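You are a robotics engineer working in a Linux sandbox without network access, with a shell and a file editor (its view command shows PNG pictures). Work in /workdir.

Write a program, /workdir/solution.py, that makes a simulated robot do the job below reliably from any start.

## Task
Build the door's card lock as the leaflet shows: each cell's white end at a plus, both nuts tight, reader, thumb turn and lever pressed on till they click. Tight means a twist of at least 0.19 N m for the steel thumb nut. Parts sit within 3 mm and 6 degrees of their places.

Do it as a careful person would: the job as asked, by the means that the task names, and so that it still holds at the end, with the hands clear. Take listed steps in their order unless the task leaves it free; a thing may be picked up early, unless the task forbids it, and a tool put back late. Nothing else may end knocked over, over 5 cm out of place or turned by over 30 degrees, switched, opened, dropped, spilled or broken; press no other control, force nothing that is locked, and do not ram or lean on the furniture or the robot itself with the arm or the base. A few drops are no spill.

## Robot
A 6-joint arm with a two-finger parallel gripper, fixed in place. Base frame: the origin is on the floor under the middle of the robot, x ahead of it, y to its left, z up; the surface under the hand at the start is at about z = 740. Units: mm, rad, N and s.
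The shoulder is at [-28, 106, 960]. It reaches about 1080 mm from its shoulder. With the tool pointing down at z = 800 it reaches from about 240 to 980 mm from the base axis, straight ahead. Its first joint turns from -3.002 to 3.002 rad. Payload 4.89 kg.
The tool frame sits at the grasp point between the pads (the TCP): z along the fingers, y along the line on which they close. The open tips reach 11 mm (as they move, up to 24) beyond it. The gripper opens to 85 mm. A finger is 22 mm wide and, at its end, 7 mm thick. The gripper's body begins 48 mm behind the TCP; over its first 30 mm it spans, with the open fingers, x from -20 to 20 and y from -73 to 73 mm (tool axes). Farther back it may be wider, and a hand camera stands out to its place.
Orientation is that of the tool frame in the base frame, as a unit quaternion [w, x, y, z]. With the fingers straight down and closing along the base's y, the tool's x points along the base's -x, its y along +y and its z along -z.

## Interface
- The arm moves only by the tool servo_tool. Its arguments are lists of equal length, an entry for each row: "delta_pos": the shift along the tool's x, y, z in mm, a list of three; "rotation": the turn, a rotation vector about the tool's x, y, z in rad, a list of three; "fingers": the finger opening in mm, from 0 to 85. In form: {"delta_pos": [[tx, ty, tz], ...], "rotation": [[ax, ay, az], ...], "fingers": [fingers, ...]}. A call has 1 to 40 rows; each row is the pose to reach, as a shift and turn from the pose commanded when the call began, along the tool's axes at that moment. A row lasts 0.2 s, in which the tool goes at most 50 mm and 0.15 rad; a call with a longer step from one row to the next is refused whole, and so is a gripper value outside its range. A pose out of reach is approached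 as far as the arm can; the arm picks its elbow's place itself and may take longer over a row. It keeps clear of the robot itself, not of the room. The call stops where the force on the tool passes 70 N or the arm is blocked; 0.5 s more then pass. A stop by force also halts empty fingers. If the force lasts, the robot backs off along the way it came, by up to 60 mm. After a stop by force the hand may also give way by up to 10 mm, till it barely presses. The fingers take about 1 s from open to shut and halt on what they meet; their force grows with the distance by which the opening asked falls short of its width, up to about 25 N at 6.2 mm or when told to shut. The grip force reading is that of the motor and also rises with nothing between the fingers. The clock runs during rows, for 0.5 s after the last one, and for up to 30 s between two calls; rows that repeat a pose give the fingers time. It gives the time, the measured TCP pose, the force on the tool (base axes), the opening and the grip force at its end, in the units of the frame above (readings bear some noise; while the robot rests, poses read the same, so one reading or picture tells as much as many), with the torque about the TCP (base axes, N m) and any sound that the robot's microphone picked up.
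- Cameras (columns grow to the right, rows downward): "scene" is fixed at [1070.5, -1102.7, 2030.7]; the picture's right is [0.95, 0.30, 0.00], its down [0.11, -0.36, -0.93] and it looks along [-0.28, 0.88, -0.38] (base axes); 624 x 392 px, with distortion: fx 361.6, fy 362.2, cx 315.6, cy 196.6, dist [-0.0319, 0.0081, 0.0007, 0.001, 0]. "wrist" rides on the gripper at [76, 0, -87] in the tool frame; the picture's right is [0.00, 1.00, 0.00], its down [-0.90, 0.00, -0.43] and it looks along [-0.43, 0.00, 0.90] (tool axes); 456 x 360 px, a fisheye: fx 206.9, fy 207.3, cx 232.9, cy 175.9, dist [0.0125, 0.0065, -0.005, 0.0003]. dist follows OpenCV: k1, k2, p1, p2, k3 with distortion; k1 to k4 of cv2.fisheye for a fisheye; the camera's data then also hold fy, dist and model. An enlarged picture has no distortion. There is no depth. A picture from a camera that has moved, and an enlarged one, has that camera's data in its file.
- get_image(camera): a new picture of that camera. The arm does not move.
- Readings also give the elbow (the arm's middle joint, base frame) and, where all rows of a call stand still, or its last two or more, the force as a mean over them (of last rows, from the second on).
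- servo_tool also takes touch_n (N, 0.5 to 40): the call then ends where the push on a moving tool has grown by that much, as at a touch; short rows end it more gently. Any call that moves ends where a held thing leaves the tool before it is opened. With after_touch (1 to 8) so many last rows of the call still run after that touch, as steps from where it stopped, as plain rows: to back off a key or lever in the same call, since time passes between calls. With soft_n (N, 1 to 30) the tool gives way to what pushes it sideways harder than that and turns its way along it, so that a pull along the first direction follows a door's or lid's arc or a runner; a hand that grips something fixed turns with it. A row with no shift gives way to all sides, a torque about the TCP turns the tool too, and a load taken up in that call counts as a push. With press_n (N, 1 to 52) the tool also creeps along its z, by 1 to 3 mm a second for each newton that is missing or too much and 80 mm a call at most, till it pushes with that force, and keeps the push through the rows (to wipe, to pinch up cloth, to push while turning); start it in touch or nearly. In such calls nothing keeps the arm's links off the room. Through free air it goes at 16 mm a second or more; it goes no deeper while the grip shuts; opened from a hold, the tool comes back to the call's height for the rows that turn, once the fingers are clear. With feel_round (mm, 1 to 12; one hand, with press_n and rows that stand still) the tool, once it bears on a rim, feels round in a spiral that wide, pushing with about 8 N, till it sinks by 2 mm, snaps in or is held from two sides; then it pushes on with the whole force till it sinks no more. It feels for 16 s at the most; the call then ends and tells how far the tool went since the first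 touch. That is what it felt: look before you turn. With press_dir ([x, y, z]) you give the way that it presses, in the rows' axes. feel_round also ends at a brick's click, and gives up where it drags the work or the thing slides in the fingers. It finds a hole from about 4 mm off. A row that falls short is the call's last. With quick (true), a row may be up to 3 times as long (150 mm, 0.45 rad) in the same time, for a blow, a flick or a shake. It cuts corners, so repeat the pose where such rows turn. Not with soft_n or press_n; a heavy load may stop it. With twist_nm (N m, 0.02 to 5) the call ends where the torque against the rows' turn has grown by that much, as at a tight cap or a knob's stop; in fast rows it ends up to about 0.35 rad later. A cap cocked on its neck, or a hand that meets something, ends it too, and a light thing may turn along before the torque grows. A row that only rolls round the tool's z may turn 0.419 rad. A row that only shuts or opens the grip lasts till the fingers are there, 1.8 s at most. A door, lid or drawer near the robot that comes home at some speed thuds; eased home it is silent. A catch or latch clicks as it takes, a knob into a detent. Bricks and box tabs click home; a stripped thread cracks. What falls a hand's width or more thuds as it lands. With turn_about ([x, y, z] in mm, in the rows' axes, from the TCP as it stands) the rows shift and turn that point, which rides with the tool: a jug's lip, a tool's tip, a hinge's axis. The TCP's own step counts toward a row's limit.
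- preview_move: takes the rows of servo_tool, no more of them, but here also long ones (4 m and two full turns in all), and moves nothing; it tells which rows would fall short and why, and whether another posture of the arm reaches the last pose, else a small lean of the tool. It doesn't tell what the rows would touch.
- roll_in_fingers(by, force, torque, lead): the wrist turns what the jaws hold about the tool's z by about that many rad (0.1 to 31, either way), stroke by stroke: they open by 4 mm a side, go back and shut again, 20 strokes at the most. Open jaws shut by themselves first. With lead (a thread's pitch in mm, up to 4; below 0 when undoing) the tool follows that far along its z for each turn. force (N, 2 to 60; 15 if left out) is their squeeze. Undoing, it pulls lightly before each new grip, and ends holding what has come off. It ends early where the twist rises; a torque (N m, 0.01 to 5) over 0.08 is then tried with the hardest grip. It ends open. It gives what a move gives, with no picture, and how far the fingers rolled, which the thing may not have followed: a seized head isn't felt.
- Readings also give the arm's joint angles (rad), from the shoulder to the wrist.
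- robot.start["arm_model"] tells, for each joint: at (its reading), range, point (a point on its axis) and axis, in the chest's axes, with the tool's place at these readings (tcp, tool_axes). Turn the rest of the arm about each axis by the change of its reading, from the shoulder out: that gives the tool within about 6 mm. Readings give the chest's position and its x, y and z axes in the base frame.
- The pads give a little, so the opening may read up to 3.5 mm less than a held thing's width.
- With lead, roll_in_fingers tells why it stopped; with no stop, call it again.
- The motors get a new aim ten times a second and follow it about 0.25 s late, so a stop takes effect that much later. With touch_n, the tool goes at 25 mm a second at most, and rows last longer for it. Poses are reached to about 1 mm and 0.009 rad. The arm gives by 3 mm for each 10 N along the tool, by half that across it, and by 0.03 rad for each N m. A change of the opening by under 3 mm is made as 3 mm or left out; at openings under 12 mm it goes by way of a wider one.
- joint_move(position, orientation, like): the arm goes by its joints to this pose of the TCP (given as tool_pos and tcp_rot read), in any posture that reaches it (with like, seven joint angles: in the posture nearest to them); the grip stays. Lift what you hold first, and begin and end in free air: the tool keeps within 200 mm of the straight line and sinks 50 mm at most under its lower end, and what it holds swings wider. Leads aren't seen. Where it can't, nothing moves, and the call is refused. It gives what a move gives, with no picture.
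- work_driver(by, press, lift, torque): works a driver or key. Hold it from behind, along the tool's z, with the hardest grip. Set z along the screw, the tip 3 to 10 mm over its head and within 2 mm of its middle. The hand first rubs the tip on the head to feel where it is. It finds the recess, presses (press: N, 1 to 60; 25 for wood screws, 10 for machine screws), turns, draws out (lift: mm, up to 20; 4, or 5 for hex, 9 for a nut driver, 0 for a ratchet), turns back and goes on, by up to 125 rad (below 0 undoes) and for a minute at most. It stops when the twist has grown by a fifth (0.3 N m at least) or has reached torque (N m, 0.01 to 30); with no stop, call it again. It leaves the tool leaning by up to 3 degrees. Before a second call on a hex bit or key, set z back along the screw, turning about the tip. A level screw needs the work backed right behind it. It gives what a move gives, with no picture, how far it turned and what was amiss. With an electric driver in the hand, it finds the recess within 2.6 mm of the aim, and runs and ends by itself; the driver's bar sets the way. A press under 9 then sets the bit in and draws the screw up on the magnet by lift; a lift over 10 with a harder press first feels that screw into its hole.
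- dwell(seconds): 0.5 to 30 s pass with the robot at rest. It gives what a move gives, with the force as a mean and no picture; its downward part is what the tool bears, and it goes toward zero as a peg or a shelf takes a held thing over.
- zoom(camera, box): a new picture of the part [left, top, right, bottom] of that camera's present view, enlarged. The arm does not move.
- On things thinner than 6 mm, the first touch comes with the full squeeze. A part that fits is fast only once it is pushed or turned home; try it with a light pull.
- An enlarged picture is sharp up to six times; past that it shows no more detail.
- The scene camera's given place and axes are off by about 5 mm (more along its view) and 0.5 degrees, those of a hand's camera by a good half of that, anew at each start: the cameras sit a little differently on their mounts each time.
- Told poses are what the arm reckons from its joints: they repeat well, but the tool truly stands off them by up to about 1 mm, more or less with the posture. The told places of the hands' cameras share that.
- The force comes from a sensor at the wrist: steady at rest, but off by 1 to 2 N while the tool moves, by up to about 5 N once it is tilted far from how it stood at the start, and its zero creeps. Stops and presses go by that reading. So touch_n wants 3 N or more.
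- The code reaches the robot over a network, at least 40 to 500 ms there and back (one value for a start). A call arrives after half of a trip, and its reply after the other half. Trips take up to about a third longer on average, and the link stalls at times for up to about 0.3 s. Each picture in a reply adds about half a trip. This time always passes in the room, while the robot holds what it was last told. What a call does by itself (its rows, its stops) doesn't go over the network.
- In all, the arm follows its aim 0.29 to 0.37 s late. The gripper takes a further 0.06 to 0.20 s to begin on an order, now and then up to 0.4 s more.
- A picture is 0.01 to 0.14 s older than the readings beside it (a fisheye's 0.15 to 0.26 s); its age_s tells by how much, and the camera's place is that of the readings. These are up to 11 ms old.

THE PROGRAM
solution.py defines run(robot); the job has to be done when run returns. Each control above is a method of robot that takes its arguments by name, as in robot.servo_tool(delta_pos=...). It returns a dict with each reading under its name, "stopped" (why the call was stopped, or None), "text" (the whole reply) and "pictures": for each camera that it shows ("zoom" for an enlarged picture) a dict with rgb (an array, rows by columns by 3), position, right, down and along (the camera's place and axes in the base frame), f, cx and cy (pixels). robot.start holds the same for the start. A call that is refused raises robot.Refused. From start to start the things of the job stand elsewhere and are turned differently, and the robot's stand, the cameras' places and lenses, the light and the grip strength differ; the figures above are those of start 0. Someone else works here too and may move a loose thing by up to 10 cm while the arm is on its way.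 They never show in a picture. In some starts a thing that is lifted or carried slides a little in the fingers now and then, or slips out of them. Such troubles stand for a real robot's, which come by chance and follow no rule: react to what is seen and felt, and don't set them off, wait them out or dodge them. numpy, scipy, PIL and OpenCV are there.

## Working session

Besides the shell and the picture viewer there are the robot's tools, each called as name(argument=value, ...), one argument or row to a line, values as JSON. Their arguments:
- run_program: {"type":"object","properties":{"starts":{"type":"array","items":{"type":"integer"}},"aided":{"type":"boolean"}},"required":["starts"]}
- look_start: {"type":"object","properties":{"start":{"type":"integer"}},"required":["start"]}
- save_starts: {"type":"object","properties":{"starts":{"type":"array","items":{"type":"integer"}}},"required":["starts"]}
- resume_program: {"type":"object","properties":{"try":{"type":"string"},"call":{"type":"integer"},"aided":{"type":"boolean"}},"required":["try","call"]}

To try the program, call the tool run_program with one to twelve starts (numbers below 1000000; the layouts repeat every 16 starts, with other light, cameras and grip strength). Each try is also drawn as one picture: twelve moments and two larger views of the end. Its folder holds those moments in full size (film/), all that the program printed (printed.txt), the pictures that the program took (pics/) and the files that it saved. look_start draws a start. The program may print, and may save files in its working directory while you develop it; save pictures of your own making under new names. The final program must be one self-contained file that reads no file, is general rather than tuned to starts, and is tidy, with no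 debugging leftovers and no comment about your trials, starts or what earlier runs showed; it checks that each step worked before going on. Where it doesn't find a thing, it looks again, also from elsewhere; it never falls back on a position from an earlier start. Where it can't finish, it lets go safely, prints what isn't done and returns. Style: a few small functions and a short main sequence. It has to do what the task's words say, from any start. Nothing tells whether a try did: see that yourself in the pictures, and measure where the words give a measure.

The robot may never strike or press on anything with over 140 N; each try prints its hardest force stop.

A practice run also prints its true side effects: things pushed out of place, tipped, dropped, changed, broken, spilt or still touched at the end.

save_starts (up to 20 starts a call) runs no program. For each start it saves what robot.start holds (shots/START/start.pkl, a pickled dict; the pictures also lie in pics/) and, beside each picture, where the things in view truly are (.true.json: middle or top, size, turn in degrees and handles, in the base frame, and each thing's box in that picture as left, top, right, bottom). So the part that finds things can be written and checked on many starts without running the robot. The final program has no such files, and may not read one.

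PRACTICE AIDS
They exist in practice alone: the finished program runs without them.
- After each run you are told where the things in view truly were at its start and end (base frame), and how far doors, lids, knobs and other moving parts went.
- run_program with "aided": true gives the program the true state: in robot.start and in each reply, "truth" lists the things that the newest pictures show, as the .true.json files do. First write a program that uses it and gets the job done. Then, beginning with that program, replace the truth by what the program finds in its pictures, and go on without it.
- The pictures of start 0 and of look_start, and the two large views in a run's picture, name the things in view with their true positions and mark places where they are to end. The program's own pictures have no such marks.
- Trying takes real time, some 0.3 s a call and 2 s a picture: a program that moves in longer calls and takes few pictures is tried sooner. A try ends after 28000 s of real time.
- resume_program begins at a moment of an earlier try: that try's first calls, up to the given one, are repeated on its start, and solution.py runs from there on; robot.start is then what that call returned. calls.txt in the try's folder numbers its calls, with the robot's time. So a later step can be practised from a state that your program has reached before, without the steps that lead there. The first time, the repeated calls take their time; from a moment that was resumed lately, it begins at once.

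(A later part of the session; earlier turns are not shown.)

```bash
cd /workdir && wc -l dev/p*.py dev/e3.py && cat dev/mk.sh && cat dev/p1.py
```

```text
  339 dev/p1.py
   79 dev/p2.py
  123 dev/p3.py
  192 dev/p4.py
  176 dev/p5.py
   47 dev/p9.py
   47 dev/e3.py
 1003 total
#!/bin/bash
cd /workdir; cat dev/p[0-9].py > dev/lock.py; cat dev/lock.py $1 > solution.py
"""Builds the door's card lock as the leaflet shows.

Every part is a small 3D model that is found and fitted in the hand camera's pictures.
Poses are 4 x 4 matrices in the base frame; lengths are in mm, angles in rad.
"""
from dataclasses import dataclass, field
from functools import lru_cache
from itertools import combinations, product

import cv2
import numpy as np
from numpy.linalg import inv, norm
from scipy.spatial.transform import Rotation

PI = np.pi
UP = np.array([0.0, 0.0, 1.0])
TABLE = 740.0


class Trouble(Exception):
    """A step did not work out."""


# ---------------------------------------------------------------- poses

def pose(x=0.0, y=0.0, z=0.0, turn=(0, 0, 0)):
    T = np.eye(4)
    T[:3, :3] = Rotation.from_rotvec(turn).as_matrix()
    T[:3, 3] = x, y, z
    return T


def spin(yaw):
    return pose(turn=(0, 0, yaw))


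def apply(T, points):
    return np.asarray(points, float) @ T[:3, :3].T + T[:3, 3]


def turn_of(T):
    return Rotation.from_matrix(T[:3, :3]).as_rotvec()


def heading(T):
    return np.arctan2(T[1, 0], T[0, 0])


def raised(T, height):
    return pose(z=height) @ T


def unit(v):
    return v / (norm(v, axis=-1, keepdims=True) + 1e-12)


def wrap(angle):
    return (angle + PI) % (2 * PI) - PI


DOWN = pose(turn=(0, PI, 0))


def tool_pose(point, yaw, lean=(0, 0, 0)):
    """The tool pointing down, its camera looking along yaw, then leant by a rotation vector."""
    return pose(*point, turn=lean) @ spin(yaw) @ DOWN


def yaw_and_lean(tool):
    axis = np.cross(-UP, tool[:3, 2])
    lean = unit(axis) * np.arctan2(norm(axis), -tool[2, 2])
    return turn_of(pose(turn=-lean) @ tool @ DOWN)[2], lean


# ---------------------------------------------------------------- shapes

@dataclass
class Shape:
    """Edge samples (point, tangent, the two faces' normals, is it only an outline) and convex solids."""
    edges: np.ndarray = field(default_factory=lambda: np.zeros((0, 13)))
    solids: list = field(default_factory=list)

    def __add__(self, other):
        return Shape(np.vstack([self.edges, other.edges]), self.solids + other.solids)

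    def moved(self, T):
        edges = self.edges.copy()
        edges[:, :12] = (edges[:, :12].reshape(-1, 3) @ T[:3, :3].T).reshape(-1, 12)
        edges[:, :3] += T[:3, 3]
        back = inv(T)
        return Shape(edges, [planes @ back for planes in self.solids])

    def bulk(self):
        return Shape(solids=self.solids)

    def hides(self, points, eye):
        """Which points a solid hides from the eye."""
        hidden = np.zeros(len(points), bool)
        for planes in self.solids:
            gap = points @ planes[:, :3].T + planes[:, 3] + 0.15
            rate = (eye - points) @ planes[:, :3].T + 1e-9
            enter = np.where(rate < 0, -gap / rate, 0).max(1)
            hidden |= np.maximum(enter, 0) < np.minimum(np.where(rate > 0, -gap / rate, 1).min(1), 1)
        return hidden

    def seen_from(self, eye):
        ray = eye - self.edges[:, :3]
        a, b = (ray * self.edges[:, 6:9]).sum(1) > 0, (ray * self.edges[:, 9:12]).sum(1) > 0
        edges = self.edges[np.where(self.edges[:, 12] > 0, a ^ b, a | b)]
        return edges[~self.hides(edges[:, :3], eye)]

    def distance(self, points):
        """About how near the points come to the solids; below 0 inside."""
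        return min([(points @ p[:, :3].T + p[:, 3]).max(1).min() for p in self.solids], default=1e3)


def outline(a, b, r=0, at=(0, 0), facets=12):
    """The corners, anticlockwise, of an a x b rectangle rounded by r."""
    r = min(r, a / 2, b / 2)
    arcs = []
    for k, sign in enumerate([(1, 1), (-1, 1), (-1, -1), (1, -1)]):
        t = (k + np.linspace(0, 1, facets + 1)) * PI / 2
        arcs.append(np.multiply(sign, [a / 2 - r, b / 2 - r]) + r * np.c_[np.cos(t), np.sin(t)])
    corners = np.vstack(arcs)
    return corners[norm(corners - np.roll(corners, 1, 0), axis=1) > 1e-6] + at


def edge_samples(starts, ends, faces1, faces2, step, outline_only=False):
    rows = []
    for a, b, n1, n2 in zip(*np.broadcast_arrays(starts, ends, faces1, faces2)):
        count = max(1, round(norm(b - a) / step))
        points = a + ((np.arange(count) + 0.5) / count)[:, None] * (b - a)
        rows.append(np.c_[points, np.tile(np.r_[unit(b - a), n1, n2, outline_only], (count, 1))])
    return np.vstack(rows)


def body(a, b, r, z0, z1, chamfer=0, at=(0, 0), facets=12, step=1.0):
    """An upright prism on a rounded rectangle, with an optional chamfer round its top."""
    levels = [(z0, 0), (z1 - chamfer, 0)] + [(z1, chamfer)] * (chamfer > 0)
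    rings = [np.insert(outline(a - 2 * inset, b - 2 * inset, r, at, facets), 2, z, 1) for z, inset in levels]
    walls = [unit(np.cross(np.roll(low, -1, 0) - low, high - low)) for low, high in zip(rings, rings[1:])]
    faces = [-UP] + walls + [UP]
    edges = [edge_samples(ring, np.roll(ring, -1, 0), below, above, step)
             for ring, below, above in zip(rings, faces, faces[1:])]
    edges.append(edge_samples(rings[0], rings[1], np.roll(walls[0], 1, 0), walls[0], step, r > 0))
    planes = [np.c_[wall, -(wall * ring).sum(1)] for wall, ring in zip(walls, rings)]
    return Shape(np.vstack(edges), [np.vstack(planes + [[0, 0, 1, -z1], [0, 0, -1, z0]])])


def rod(d, z0, z1, chamfer=0, at=(0, 0), facets=12):
    return body(d, d, d / 2, z0, z1, chamfer, at, facets)


def mark(a, b, r, z, at=(0, 0), step=0.7):
    """The rim of a hole or of a printed mark on a level face."""
    ring = np.insert(outline(a, b, r, at, 8), 2, z, 1)
    return Shape(edge_samples(ring, np.roll(ring, -1, 0), UP, UP, step))


def ring(d, z, at=(0, 0)):
    return mark(d, d, d / 2, z, at)


def joined(shapes):
    return sum(shapes, Shape())


@dataclass(eq=False)
class Kind:
    """A kind of thing; its frame is under the middle of its foot."""
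    name: str
    shape: Shape
    level: float      # height of the face by which it is searched
    patches: list     # (colour, outline) on that face
    symmetry: int     # ways round that count as the same
    grips: list = ()  # (closing direction, width, height of the fingertips, shift to the side), the best first
    stand: float = 0  # height of its foot over the table before it is fitted

    def __post_init__(self):
        low, high = self.shape.edges[:, :3].min(0), self.shape.edges[:, :3].max(0)
        self.middle, self.height, self.radius = (low + high) / 2, high[2], norm(high - low) / 2


SLOTS = (-27, -9, 9, 27)
PLUS_SIDE = (1, -1, 1, -1)
STUDS, PINS = (-146, 146), ((-40, -19), (-16, 19))
HOLDER_AT, BOARD_AT, MOTOR_AT, LEVER_AT, TURN_AT = -92, -28, 12, 56, 106
LYING = pose(z=7, turn=(0, PI / 2, 0))

DOOR = Kind("door", joined(
    [body(316, 59, 0, -10, 0, step=2), body(350, 110, 0, -50, -10, step=4),
     mark(77.2, 55.6, 0, 0, (HOLDER_AT, 0), 2), mark(25.2, 41.2, 0, 0, (MOTOR_AT, 0), 1.5),
     mark(8.6, 8.6, 0, 0, (LEVER_AT, 0)), mark(6.6, 6.6, 0, 0, (TURN_AT, 0)), body(22, 156, 0, -50, -42).bulk()]
    + [rod(8, 0, 3.2, 0, at, 4) + rod(4, 3.2, 11.2, 0.8, at, 3) for at in PINS]
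    + [rod(10, 0, 16, 0, (u, 0), 4) + rod(6, 16, 32, 1, (u, 0), 4) for u in STUDS]),
    0, [("grey", outline(316, 59))], 1, stand=50)
LONG = Kind("long spindle", body(8, 8, 0, 0, 75, 1.2), 75, [("grey", outline(7, 7))], 4, [(0, 8, 34, 0)], 6)
SHORT = Kind("short spindle", body(6, 6, 0, 0, 62, 1), 62, [("yellow", outline(6, 6))], 4, [(0, 6, 34, 0)], 6)
MOTOR = Kind("clutch motor", body(24, 40, 1, 0, 18, facets=2) + body(14, 24, 0.6, 18, 20, facets=1),
             18, [("grey", outline(24, 40))], 2, [(PI / 2, 40, 9, 0), (0, 24, 9, 0)])
CASSETTE = Kind("spring cassette", rod(42, 0, 12, 0.5) + mark(9, 9, 0, 12, step=0.4),
                12, [("yellow", outline(42, 42, 21))], 4, [(a, 42, 2, 0) for a in (0, 0.4, -0.4, PI / 4)])
HOLDER = Kind("cell holder", joined(
    [Shape(body(76, 54.4, 0, 0, 10).edges)]
    + [mark(15.2, 51.6, 0, 10, (u, 0), 2) for u in SLOTS]
    + [body(2.8, 54.4, 0, 0, 10, at=(u, 0)).bulk() for u in (-36.6, -18, 0, 18, 36.6)]
    + [body(76, 1.4, 0, 0, 10, at=(0, v)).bulk() for v in (-26.5, 26.5)]
    + [mark(9, 1.9, 0, 3.3, (u, 18 * side)) for u in SLOTS for side in (1, -1)]
    + [mark(1.9, 9, 0, 3.3, (u, 18 * side)) for u, side in zip(SLOTS, PLUS_SIDE)]),
    10, [("grey", outline(76, 54.4))], 2, [(PI / 2, 54.4, 4, 0)])
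BOARD = Kind("circuit board", joined(
    [body(40, 52, 0, 0, 1.6), body(16, 19.8, 0, 1.6, 11.6)]
    + [ring(5.2, 1.6, (12 * s, 19 * s)) + body(10, 7, 0, 1.6, 3.1, at=(11 * s, -18.5 * s)) for s in (1, -1)]),
    1.6, [("green", outline(40, 52))], 2, [(0, 16, 3.8, 0)])
CELL = Kind("cell", (rod(14, -25.1, 12.6) + rod(14, 12.6, 23.5) + rod(5, 23.5, 25.1, facets=3)).moved(LYING),
            7, [("green", outline(37.6, 14, at=(-6.2, 0))), ("grey", outline(11, 14, at=(18, 0)))], 1,
            [(0, 50.2, 5, s) for s in (0, 3, -3, 6.5, -6.5)] + [(PI / 2, 14, 2, s) for s in (0, 12, -12)])
COVER = Kind("lock cover", joined(
    [body(324.2, 66, 0, 0, 29, step=2), mark(67.7, 45.7, 3, 29, (HOLDER_AT, 0), 1.5),
     ring(13.5, 29, (LEVER_AT, 0)), ring(10.6, 29, (TURN_AT, 0))] + [ring(6.8, 29, (u, 0)) for u in STUDS]),
    29, [("grey", outline(324, 66))], 1, [(PI / 2, 66, 6, 0)])
NUT = Kind("thumb nut", rod(27, 4, 14, facets=3) + rod(16, 0, 4).bulk() + ring(6.5, 14),
           14, [("grey", outline(27, 27, 13.5))], 12, [(PI / 12, 26.1, 4, 0)])
BUSH = Kind("nylon bush", rod(32, 0, 8) + ring(12.4, 8), 8, [("grey", outline(32, 32, 16))], 12, [(0, 32, 1.8, 0)])
READER = Kind("card reader", joined(
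    [body(78, 56, 6, 3, 14, 2, facets=4), body(67, 45, 3, 0, 3, facets=2).bulk()]
    + [ring(d + w, 14.3) for d in (10, 22, 34) for w in (-1.5, 1.5)]),
    14, [("grey", outline(78, 56, 6))], 2, [(PI / 2, 56, 4.5, 0)])
TURN = Kind("thumb turn", rod(24, 0, 14.3) + body(10, 32, 3, 14.3, 27.8, 1.5, facets=3),
            21, [("grey", outline(24, 28, 12))], 2, [(0, 10, 16, 0)])
LEVER = Kind("lever", rod(24, 0, 43, 1) + body(18, 117, 5.8, 28.3, 41.7, 3, at=(0, -55.5), facets=3),
             42, [("grey", outline(17, 125, 6, (0, -51)))], 1, [(0, 24, 16, 0)], 30)
REST = Kind("cell rest", joined([body(136, 60, 0, 0, 3, step=2)] + [
    body(3, 8, 0, 3, 9, at=at).bulk() for at in product(range(-63, 64, 18), (-20, 20))]),
    3, [("grey", outline(136, 60))], 2)
RACK = Kind("spindle block", body(124, 60, 0, 0, 30, step=2) + body(16, 84, 0, 0, 55, at=(44, -70)).bulk(), 30, [], 1)
ON_RACK = {LONG: -45, SHORT: -2, LEVER: 44}
LEAFLET = Kind("leaflet", (body(420, 324, 0, -4, 0, at=(0, 162), step=6) + body(420, 324, 0, -150, 0, at=(0, 162)).bulk())
               .moved(pose(z=3, turn=(0.95, 0, 0))), 3, [("grey", outline(420, 30, at=(0, 15)))], 1)


# ---------------------------------------------------------------- pictures

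class View:
    """One picture of the hand camera; `camera` is its pose, `cover` what hides things in it."""

    def __init__(self, picture, tool, camera, cover):
        self.lens, self.tool, self.camera, self.cover = picture, tool, camera, cover
        self.rgb = np.asarray(picture["rgb"], np.float32)
        self.tones = cv2.GaussianBlur(12 * np.sqrt(self.rgb + 8), (0, 0), 0.8)
        self.grain = 0.2 + np.median(norm(self.tones[2:] - self.tones[:-2], axis=2)) / 2

    def pixels(self, local):
        return lens_pixels(self.lens, local)

    def shows(self, local, margin=4):
        uv = self.pixels(local)
        return (local[:, 2] > 10) & (uv > margin).all(1) & (uv < np.subtract(self.rgb.shape[1::-1], margin + 1)).all(1)

    def nearest_edges(self, local, tangents, reach):
        """For points in the camera's frame: the nearest edge's pixel, the normal and how clear the edge is."""
        uv = self.pixels(local)
        along = unit(self.pixels(local + 0.1 * tangents) - uv)
        across = along[:, ::-1] * [1, -1]
        steps = np.arange(-np.ceil(reach) - 2, np.ceil(reach) + 3)
        slopes = []
        for shift in (-2, 0, 2):
            spots = ((uv + shift * along)[:, None] + steps[:, None] * across[:, None]).astype(np.float32)
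            profile = cv2.remap(self.tones, spots, None, cv2.INTER_LINEAR, borderMode=cv2.BORDER_REPLICATE)
            slopes.append((profile[:, 2:] - profile[:, :-2]) / 2)
        slope = np.maximum(norm(np.mean(slopes, 0), axis=2) - 0.5 * norm(slopes[0] - slopes[2], axis=2) / 2, 0)
        before, here, after, steps = slope[:, :-2], slope[:, 1:-1], slope[:, 2:], steps[2:-2]
        merit = np.sqrt(here) * ((here >= before) & (here >= after)) * np.exp(-(steps / reach) ** 2)
        best = np.arange(len(uv)), merit.argmax(1)
        a, b, c = before[best], here[best], after[best]
        offset = steps[best[1]] + np.clip(0.5 * (a - c) / np.minimum(a - 2 * b + c, -1e-6), -0.5, 0.5)
        clear = np.clip((b / self.grain - 1.2) / 2, 0, 1) * (merit[best] > 0)
        return uv + offset[:, None] * across, across, clear


def told_camera(picture):
    axes = np.c_[picture["right"], picture["down"], picture["along"]]
    return pose(*picture["position"], Rotation.from_matrix(axes).as_rotvec())


def lens_pixels(lens, local):
    flat = local[:, :2] / np.maximum(local[:, 2:], 1e-3)
    if lens.get("model") == "fisheye":
        radius = norm(local[:, :2], axis=1, keepdims=True)
        angle = np.arctan2(radius, local[:, 2:])
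        flat = unit(local[:, :2]) * angle * np.polyval([*lens["dist"][::-1], 1], angle ** 2)
    return flat * [lens["f"], lens.get("fy", lens["f"])] + [lens["cx"] - 0.5, lens["cy"] - 0.5]


def fit(shape, guess, views, slack, reach=1.5, mount_slack=(0,) * 6):
    """Moves a shape until its edges lie on those in the pictures.

    slack: how far off the guess may be along and about its own axes; reach: how far to look at first.
    With mount_slack the camera's mount is fitted too. Gives the pose, the share of the visible edges
    that were found, and the mount's correction.
    """
    scale = np.r_[slack, mount_slack]
    x = np.zeros(12)

    def poses(x):
        d = x * scale
        return guess @ pose(*d[:3], d[3:6]), pose(*d[6:9], d[9:])

    def misses(x):
        T, mount = poses(x)
        return np.concatenate([((view.pixels(apply(inv(view.camera @ mount) @ T, points)) - found) * across).sum(1)
                               for view, points, found, across, _, _ in matches])

    for span in [reach * 0.7 ** k for k in range(12) if reach * 0.7 ** k > 0.4] + [0, 0]:
        T, mount = poses(x)
        matches = []
        for view in views:
            to_camera = inv(view.camera @ mount) @ T
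            edges = shape.seen_from(inv(to_camera)[:3, 3])
            edges = edges[view.shows(apply(to_camera, edges[:, :3]))]
            edges = edges[~view.cover.hides(apply(T, edges[:, :3]), view.camera[:3, 3])]
            if len(edges):
                local = apply(to_camera, edges[:, :3])
                pixels = np.clip(span * view.lens["f"] / local[:, 2].mean(), 2, 40)
                found = view.nearest_edges(local, edges[:, 3:6] @ to_camera[:3, :3].T, pixels)
                matches.append((view, edges[:, :3], *found, np.tile([pixels, 160 / len(edges)], (len(edges), 1))))
        if sum(len(match[1]) for match in matches) < 15:
            return guess, 0.0, np.eye(4)
        clear, (pixels, share) = (np.concatenate([match[k] for match in matches]).T for k in (4, 5))
        miss = misses(x)
        slopes = np.array([(misses(x + 1e-3 * e) - miss) / 1e-3 if s else 0 * miss
                           for e, s in zip(np.eye(12), scale)]).T
        step = np.zeros(12)
        for _ in range(6):
            weight = clear * share / pixels / (1 + (3 * (miss + slopes @ step) / pixels) ** 2) ** 1.5
            step = -np.linalg.solve(slopes.T @ (slopes * weight[:, None]) + np.eye(12), slopes.T @ (weight * miss) + x)
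        x = x + step
    support = np.mean(clear * (np.abs(miss + slopes @ step) < 1.2))
    return poses(x)[0], support, poses(x)[1]
```

```bash
cd /workdir && cat dev/p2.py dev/p3.py
```

```text
# ---------------------------------------------------------------- searching

def colour_maps(rgb, wood):
    """How grey, green and yellow each pixel is, beside the colour of the table's wood."""
    r, g, b = np.moveaxis(np.log(rgb + 12), 2, 0)
    warm, leafy = r - b - wood[0], g - r - wood[1]
    green = np.clip((leafy - 0.3) / 0.15, 0, 1) * np.clip((g - b - 0.08) / 0.08, 0, 1)
    return {"green": green, "grey": np.clip((-warm - 0.1) / 0.12, 0, 1) * (1 - green),
            "yellow": np.clip((g - b - wood[0] - wood[1] - 0.15) / 0.2, 0, 1)}


def wood_colour(views):
    logs = np.log(np.vstack([view.rgb[::4, ::4].reshape(-1, 3) for view in views]) + 12)
    tints = np.c_[logs[:, 0] - logs[:, 2], logs[:, 1] - logs[:, 0]]
    return np.median(tints[(tints[:, 0] > 0.2) & (logs[:, 1] > 4)], axis=0)


def plan_view(views, frame, size, grid, colours, wood):
    """Edge directions and colours on the plane of a frame, as the pictures show them together."""
    nx, ny = (np.array(size) / grid / 2).astype(int)
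    points = np.stack([*np.meshgrid(np.arange(-nx, nx + 1), np.arange(-ny, ny + 1)), np.zeros((2 * ny + 1, 2 * nx + 1))], 2)
    points = apply(frame, grid * points.reshape(-1, 3))
    total, weights = 0, 1e-3
    for view in views:
        local = apply(inv(view.camera), points)
        shown = view.shows(local).reshape(2 * ny + 1, -1)
        if not shown.any():
            continue
        coarser = grid * view.lens["f"] / np.median(local[shown.ravel(), 2])
        spots = np.clip(view.pixels(local), -9, 9999).reshape(*shown.shape, 2).astype(np.float32)
        rgb = cv2.remap(cv2.GaussianBlur(view.rgb, (0, 0), max(0.5, 0.4 * coarser)), spots, None,
                        cv2.INTER_LINEAR, borderMode=cv2.BORDER_REPLICATE)
        dy, dx = np.gradient(np.log(rgb + 20), axis=(0, 1))
        strength = (dx * dx + dy * dy).sum(2) + 0.004
        maps = colour_maps(rgb, wood)
        layers = [(dx * dx - dy * dy).sum(2) / strength, 2 * (dx * dy).sum(2) / strength] + [maps[c] for c in colours]
        weight = cv2.distanceTransform(shown.astype(np.uint8), cv2.DIST_L1, 3).clip(0, 40 / grid)[..., None]
        total, weights = total + weight * np.dstack(layers), weights + weight
    return np.float32(total / weights + np.zeros((2 * ny + 1, 2 * nx + 1, 2 + len(colours))))


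def template(kind, edges, yaw, grid, half):
    """What plan_view shows of a thing that is turned by yaw."""
    layers = np.zeros((2 * half + 1, 2 * half + 1, 2 + len(kind.patches)), np.float32)
    turn = spin(yaw)[:2, :2].T
    x, y = np.round(edges[:, :2] @ turn / grid + half).astype(int).T
    angle = 2 * (np.arctan2(edges[:, 4], edges[:, 3]) + yaw)
    np.add.at(layers[..., :2], (y, x), -0.5 * np.c_[np.cos(angle), np.sin(angle)] / len(edges))
    for k, (_, corners) in enumerate(kind.patches):
        inside = cv2.fillPoly(np.zeros(layers.shape[:2], np.uint8), [np.int32((corners @ turn / grid + half) * 16)], 1, shift=4)
        around = cv2.dilate(inside, np.ones((7, 7), np.uint8)) - inside
        layers[..., 2 + k] = 0.5 * (inside / inside.sum() - around / around.sum()) / len(kind.patches)
    return layers


def candidates(kind, views, frame, size, wood, count):
    """The likeliest poses of a thing that stands on the frame's plane, within size round its origin."""
    edges = kind.shape.seen_from(1e5 * UP)
    edges = edges[(np.abs(edges[:, 2] - kind.level) < 7.5) & (np.abs(edges[:, 5]) < 0.5)]
    radius = norm(edges[:, :2], axis=1).max()
    grid = np.clip(radius / 9, 1, 6)
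    half = int(radius / grid) + 5
    plan = plan_view(views, frame @ pose(z=kind.level), np.add(size, 2 * half * grid), grid,
                     [colour for colour, _ in kind.patches], wood)
    span = 2 * PI / kind.symmetry
    yaws = np.linspace(0, span, int(span * radius / grid / 1.5) + 1, endpoint=False)
    best, best_yaw = -1, 0
    for yaw in yaws:
        score = cv2.matchTemplate(plan, template(kind, edges, yaw, grid, half), cv2.TM_CCORR)
        best, best_yaw = np.maximum(best, score), np.where(score > best, yaw, best_yaw)
    found = []
    for _ in range(count):
        row, column = np.unravel_index(best.argmax(), best.shape)
        x, y = (np.array([column, row]) - np.array(best.shape[::-1]) // 2) * grid
        found.append((float(best[row, column]), frame @ pose(x, y) @ spin(best_yaw[row, column])))
        cv2.circle(best, (int(column), int(row)), int(max(min(12, radius), radius / 3) / grid), -1, -1)
    return found


# ---------------------------------------------------------------- the arm

def tip_reach(opening):
    """How far the fingertips stand beyond the TCP."""
    return np.interp(opening, [0, 14, 24, 32, 42, 56, 66, 75, 85], [24.3, 24.6, 24.3, 23.6, 22.4, 19.9, 17.7, 14.9, 11.1])


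def hand_boxes(opening):
    """The fingers and the gripper's body as boxes (x size, y size, y middle, z from, z to) in the tool frame."""
    tip = tip_reach(opening)
    layers = [(22, 7.5, 0, 5), (22, 15, 5, 36), (30, 34, 36, 60)]
    return [(wide, thick, side * (opening + thick) / 2, tip - top, tip - low)
            for wide, thick, low, top in layers for side in (1, -1)] + [(42, 146, 0, -78, -48)]


@lru_cache
def hand_points(opening, fine):
    """Points all over the fingers, the gripper, its camera and the wrist, in the tool frame."""
    boxes = [(0, *box, fine * (1 + k // 2)) for k, box in enumerate(hand_boxes(opening))]
    boxes += [(60, 80, 56, 0, -125, -66, 20), (0, 100, 100, 0, -250, -78, 30)]
    return np.vstack([list(product(*(np.linspace(low, high, int((high - low) / step) + 2) for low, high in
                                     ((x - a / 2, x + a / 2), (y - b / 2, y + b / 2), (z0, z1)))))
                      for x, a, b, y, z0, z1, step in boxes])


@lru_cache
def hand_shape(opening):
    return joined(body(a + 1, b + 1, 0, z0, z1 + 0.5, at=(0, y), step=99).bulk() for a, b, y, z0, z1 in hand_boxes(opening))


class Arm:
    """Moves the tool to poses in the base frame and takes pictures."""
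    AXIS, SHOULDER, SIDEWAYS, WRIST, TOOL, STRETCH, ROLL = np.array([60.0, 0, 0]), 960, 134, 100, 242, 806, 2.9

    def __init__(self, robot):
        self.robot, self.state, self.opening = robot, robot.start, 85.0
        self.lens = robot.start["pictures"]["wrist"]
        self.mount = inv(self.tool) @ told_camera(self.lens)
        self.mount_error = np.eye(4)

    @property
    def tool(self):
        return pose(*self.state["tool_pos"], Rotation.from_quat(np.roll(self.state["tcp_rot"], -1)).as_rotvec())

    def posture(self, tool):
        """The first joint's angle, the wrist's roll and the distance from the shoulder to the wrist."""
        wrist = tool[:3, 3] - self.TOOL * tool[:3, 2] - self.AXIS - self.SHOULDER * UP
        swing = np.arctan2(wrist[1], wrist[0]) - np.arcsin(self.SIDEWAYS / max(norm(wrist[:2]), self.SIDEWAYS))
        sideways = np.array([-np.sin(swing), np.cos(swing), 0])
        outward = unit(np.cross(tool[:3, 2], sideways))
        roll = np.arctan2(outward @ tool[:3, 1], -outward @ tool[:3, 0])
        return swing, roll, norm(wrist - self.SIDEWAYS * sideways - self.WRIST * outward)

    def reaches(self, tool):
        _, roll, stretch = self.posture(tool)
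        return abs(roll) < self.ROLL and 200 < stretch < self.STRETCH

    def servo(self, poses, **options):
        steps = [inv(self.tool) @ T for T in poses]
        self.state = self.robot.servo_tool(delta_pos=[T[:3, 3].tolist() for T in steps],
                                           rotation=[turn_of(T).tolist() for T in steps],
                                           fingers=[self.opening] * len(steps), **options)
        return self.state["stopped"]

    def line(self, start, goal, speed):
        """Poses from start to goal, easing in and out; the wrist rolls the way that keeps it off its stops."""
        (yaw0, lean0), (yaw1, lean1) = yaw_and_lean(start), yaw_and_lean(goal)
        (swing0, roll0, _), (swing1, roll1, _) = self.posture(start), self.posture(goal)
        rough = wrap(swing1 - swing0) - (roll1 - roll0)
        turn = rough + wrap(yaw1 - yaw0 - rough)
        shift = goal[:3, 3] - start[:3, 3]
        count = int(1.3 * max(norm(shift) / speed, (abs(turn) + norm(lean1 - lean0)) / 0.14)) + 1
        times = np.arange(1, count + 1) / count
        return [tool_pose(start[:3, 3] + t * shift, yaw0 + t * turn, lean0 + t * (lean1 - lean0))
                for t in times - 0.25 * np.sin(2 * PI * times) / (2 * PI)]

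    def move(self, *goals, speed=48):
        rows, start = [], self.tool
        for goal in goals:
            rows, start = rows + self.line(start, goal, speed), goal
        while rows:
            count = 20 if len(rows) > 38 or norm(turn_of(inv(self.tool) @ rows[min(20, len(rows) - 1)])) > 1.2 else 38
            part, rows = rows[:count], rows[count:]
            if self.servo(part + part[-1:] * (1 if rows else 2)):
                raise Trouble(self.state["stopped"])

    def look(self, point=None, size=0):
        """A picture of `size` mm round a point, or of all that the hand camera sees."""
        mount = self.mount @ self.mount_error
        if point is None:
            picture = self.robot.get_image(camera="wrist")["pictures"]["wrist"]
        else:
            local = apply(inv(self.tool @ mount), [point])
            half = np.clip(self.lens["f"] * np.arctan(size / 2 / norm(local)), 20, 110)
            middle = np.clip(lens_pixels(self.lens, local)[0], half, np.subtract(self.lens["rgb"].shape[1::-1], half))
            picture = self.robot.zoom(camera="wrist", box=[*(middle - half).tolist(), *(middle + half).tolist()])["pictures"]["zoom"]
        tool = pose(*self.state["tool_pos"], turn_of(told_camera(picture) @ inv(self.mount)))
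        return View(picture, tool, tool @ mount, hand_shape(round(self.state["grip_width"])).moved(tool))

    def viewpoints(self, point, distance, yaw=None):
        """Poses from which the camera looks down on a point, the handiest first."""
        outward = unit((point - self.AXIS) * [1, 1, 0])
        wish = yaw_and_lean(self.tool)[0] if yaw is None else yaw
        ways = sorted(product(np.arange(0, 1.01, 0.1), np.arange(-PI, PI, PI / 8)), key=lambda c: 8 * c[0] + abs(c[1]))
        tools = [tool_pose(point, wish + turn, lean * np.cross(outward, UP)) @ pose(*-self.mount[:3, 3] - distance * UP)
                 for lean, turn in ways]
        tools = [tool for tool in tools if self.reaches(tool)]
        if not tools:
            raise Trouble("there is no place to look from")
        return tools

    def grip(self, opening):
        self.opening = float(opening)
        self.servo([self.tool] * 3)
        return self.state["grip_width"]

    def feel(self, shift, force, step=3.0):
        """Shifts the tool until it touches something; tells whether it did."""
        count = min(int(norm(shift) / step) + 1, 39)
        rows = [pose(*shift * (k + 1) / count) @ self.tool for k in range(count)]
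        return bool(self.servo(rows + rows[-1:], touch_n=force))
```

```bash
cd /workdir && cat dev/p4.py
```

```text
# ---------------------------------------------------------------- the bench

@dataclass(eq=False)
class Thing:
    kind: Kind
    pose: np.ndarray = None
    fitted: bool = False

    @property
    def middle(self):
        return apply(self.pose, self.kind.middle)


class Bench:
    """Knows where the door and the parts are."""
    STOCK = {COVER: 1, READER: 1, HOLDER: 1, REST: 1, LEVER: 1, CASSETTE: 1, BOARD: 1, MOTOR: 1, BUSH: 1, NUT: 2, TURN: 1, CELL: 4}

    def __init__(self, arm):
        self.arm, self.things, self.door, self.wood = arm, [], None, None
        self.held, self.in_hand, self.places = None, None, []

    @property
    def table(self):
        return self.door.pose[2, 3] - DOOR.stand

    def solids(self, point, within, *but):
        return joined(t.kind.shape.bulk().moved(t.pose) for t in self.things
                      if t not in but and norm(t.middle - point) < t.kind.radius + within)

    def level(self, point, height):
        """A frame with the door's axes, at a height over the table."""
        return pose(*point[:2], self.table + height) @ spin(heading(self.door.pose))

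    def guesses(self, thing, views, frame, size, count):
        """Fitted poses for a thing as (merit, support, pose), the best first, where nothing else is known to lie."""
        found, kind = [], thing.kind
        for score, guess in candidates(kind, views, frame, size, self.wood, count):
            near = sorted(views, key=lambda v: norm(v.pixels(apply(inv(v.camera) @ guess, [kind.middle])) - 228))
            for way in (0, PI) if kind is COVER else (0,):
                T, support = self.refit(thing, guess @ spin(way), near[:1 + (kind.radius > 60)])
                if not self.taken(thing, T):
                    found.append((score + support, support, T))
        return sorted(found, key=lambda f: -f[0])

    def taken(self, thing, T):
        """Whether something else fills that place."""
        column = apply(T, thing.kind.middle) + np.outer(np.arange(0, 30, 5), UP)
        return any(t.kind.shape.distance(apply(inv(t.pose), column)) < 0
                   for t in self.things if t is not thing and t.kind not in (REST, RACK))

    def refit(self, thing, guess, views, looseness=1.0):
        """Fits a thing near a guess: flat where it has room to stand, else at any height and tilt."""
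        kind = thing.kind
        around = self.solids(apply(guess, kind.middle), kind.radius + 60, thing)
        foot = apply(guess, kind.shape.edges[::3, :3]) * [1, 1, 0] + (self.table + 2) * UP
        if around.distance(foot) > -0.5 or (kind.stand and guess[2, 3] < self.table + kind.stand + 3):
            guess = pose(*guess[:2, 3], self.table + kind.stand) @ spin(heading(guess))
            slack = (5, 5, 0.3, 0.006, 0.006, 0.15)
        else:
            slack = (5, 5, 3, 0.002 if kind is CELL else 0.1, 0.1, 0.15)
        reach = looseness * np.clip(kind.radius / 6, 3, 12)
        return fit(kind.shape + around.moved(inv(guess)), guess, views, slack, reach)[:2]

    def find_door(self):
        arm = self.arm
        bearing = np.arctan2(*(arm.tool[:3, 3] - arm.AXIS)[1::-1])
        views = []
        for swing in (0, -0.7, 0.7, -1.4, 1.4, -2.1, 2.1):
            ahead = pose(*arm.AXIS) @ spin(bearing + swing) @ pose(620, 0, TABLE + DOOR.stand)
            arm.move(arm.viewpoints(ahead[:3, 3], 400, bearing + swing)[0])
            views.append(arm.look())
            self.wood = wood_colour(views)
            for score, guess in candidates(DOOR, views[-1:], ahead, (700, 1000), self.wood, 2):
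                if score < 0.45 and len(views) < 4:
                    break
                arm.move(arm.viewpoints(guess[:3, 3], 400)[0])
                close = [arm.look(guess[:3, 3], 440)]
                guess = candidates(DOOR, close, guess, (120, 120), self.wood, 1)[0][1]
                T, support, _ = max((fit(DOOR.shape, guess @ spin(way), close, (8, 8, 6, 0.005, 0.005, 0.05), 12)
                                     for way in (0, PI)), key=lambda f: f[1])
                log("door", swing, score, support, T[:3, 3])
                if support > 0.6:
                    self.door = Thing(DOOR, pose(*T[:3, 3]) @ spin(heading(T)), True)
                    self.things.append(self.door)
                    return close
        raise Trouble("the door was not found")

    def calibrate(self, views):
        """Feels the height of the door's plate, then finds how the camera truly sits from views of the door."""
        arm, door = self.arm, self.door.pose
        facing = heading(door) + PI / 2
        spot = apply(door, [(LEVER_AT + TURN_AT) / 2, 0, tip_reach(0)])
        arm.opening = 0
        arm.move(tool_pose(spot + 100 * UP, facing), tool_pose(spot + 20 * UP, facing))
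        if not arm.feel(-45 * UP, 4):
            raise Trouble("the door's plate was not felt")
        door[2, 3] = arm.tool[2, 3] - tip_reach(0)
        arm.opening = 60
        arm.move(pose(z=70) @ arm.tool)
        for u, distance, turn in ((110, 190, 0), (40, 190, 1.6), (0, 360, 1.6), (0, 360, -1.6), (-40, 190, -1.6), (-100, 190, 0)):
            arm.move(arm.viewpoints(apply(door, [u, 0, 0]), distance, facing + turn)[0])
            views.append(arm.look(apply(door, [u, 0, 0]), 0.8 * distance))
        self.door.pose, support, arm.mount_error = fit(
            DOOR.shape, door, views, (6, 6, 0.05, 0.001, 0.001, 0.02), 14, (3, 3, 6, 0.005, 0.005, 0.005))
        log("calib", support, self.door.pose[:3, 3], turn_of(self.door.pose), arm.mount_error[:3, 3], 1000 * turn_of(arm.mount_error))
        if support < 0.7:
            raise Trouble("the pictures of the door do not agree")

    def overview(self):
        facing = heading(self.door.pose) + PI / 2
        views = []
        for u, v in ((-390, -190), (-390, 100), (-150, 100), (90, 100), (330, 100), (330, -190), (90, -190), (-150, -190)):
            point = apply(self.door.pose, [u, v, -DOOR.stand])
            self.travel(self.arm.viewpoints(point, 430, facing)[0])
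            views.append(self.arm.look(point, 350))
        return views

    def search(self, thing, views, count):
        frame = self.level(apply(self.door.pose, [-30, -30, 0]), thing.kind.stand)
        return self.guesses(thing, views, frame, (1000, 600), count)

    def survey(self):
        views = self.overview()
        behind = self.level(apply(self.door.pose, [0, 160, 0]), 0)
        for _, _, T in self.guesses(Thing(LEAFLET), views, behind, (400, 180), 3)[:1]:
            self.things.append(Thing(LEAFLET, T))
        for kind, number in self.STOCK.items():
            found = self.search(Thing(kind), views, 2 * number + 5)
            for thing in [Thing(kind) for _ in range(number)]:
                for merit, support, T in [f for f in found if not self.taken(thing, f[2])][:1]:
                    log("survey", kind.name, merit, support, apply(inv(self.door.pose), T[:3, 3]))
                    thing.pose = T
                    self.things.append(thing)
                    found = [f for f in found if f[2] is not T]
        self.places = [t.middle for t in self.things]
        for lever in [t for t in self.things if t.kind is LEVER]:
            self.locate(lever)
            rack = lever.pose @ pose(-ON_RACK[LEVER], 0, -LEVER.stand)
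            self.things += [Thing(RACK, rack)] + [Thing(k, rack @ pose(ON_RACK[k], 0, k.stand)) for k in (LONG, SHORT)]

    def travel(self, goal):
        """Goes up, over and down, just high enough to pass everything."""
        arm = self.arm
        points = hand_points(round(max(arm.opening, arm.state["grip_width"])), 12)
        if self.held:
            points = np.vstack([points, apply(self.in_hand, self.held.kind.shape.edges[::5, :3])])
        for height in np.arange(45, 330, 15):
            ends = [pose(z=max(0, self.table + height - apply(T, points)[:, 2].min())) @ T for T in (arm.tool, goal)]
            if all(self.solids(T[:3, 3], 230, self.held).distance(apply(T, points)) > 10 for T in arm.line(*ends, 30)):
                break
        arm.move(*ends, goal)

    def look_down(self, point, distance, size, yaw=None):
        points = hand_points(self.arm.opening, 12)
        for tool in self.arm.viewpoints(point, distance, yaw):
            if self.solids(tool[:3, 3], 230).distance(apply(tool, points)) > 15:
                self.travel(tool)
                return self.arm.look(point, size)
        raise Trouble("there is no room to look from")

    def inspect(self, thing, guess, yaw=None):
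        """Looks closely for a thing near a guess; gives the picture if it is there."""
        kind, middle = thing.kind, apply(guess, thing.kind.middle)
        view = self.look_down(middle, max(200 + self.table + 60 - middle[2], 2 * kind.radius), 2 * kind.radius + 60, yaw)
        T, support = self.refit(thing, guess, [view])
        log("inspect", kind.name, support, (inv(guess) @ T)[:3, 3])
        if support < 0.75:
            frame = self.level(guess[:2, 3], guess[2, 3] - self.table)
            for _, other_support, other in self.guesses(thing, [view], frame, (50, 50), 3)[:1]:
                log("   again", other_support, (inv(guess) @ other)[:3, 3])
                if other_support > support:
                    T, support = other, other_support
        if support > 0.5:
            thing.pose = T
            return view

    def locate(self, thing, yaw=None):
        """Finds a loose thing: where it was, round that place, or anywhere on the bench."""
        def guesses():
            yield thing.pose
            view = self.look_down(thing.middle, 420, 350)
            frame = self.level(thing.pose[:2, 3], thing.kind.stand)
            yield from (T for _, _, T in self.guesses(thing, [view], frame, (260, 260), 6)[:2])
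            yield from (T for _, _, T in self.search(thing, self.overview(), 9)[:4])

        for guess in guesses():
            view = self.inspect(thing, guess, yaw)
            if view:
                return view
        raise Trouble(f"the {thing.kind.name} was not found")
```

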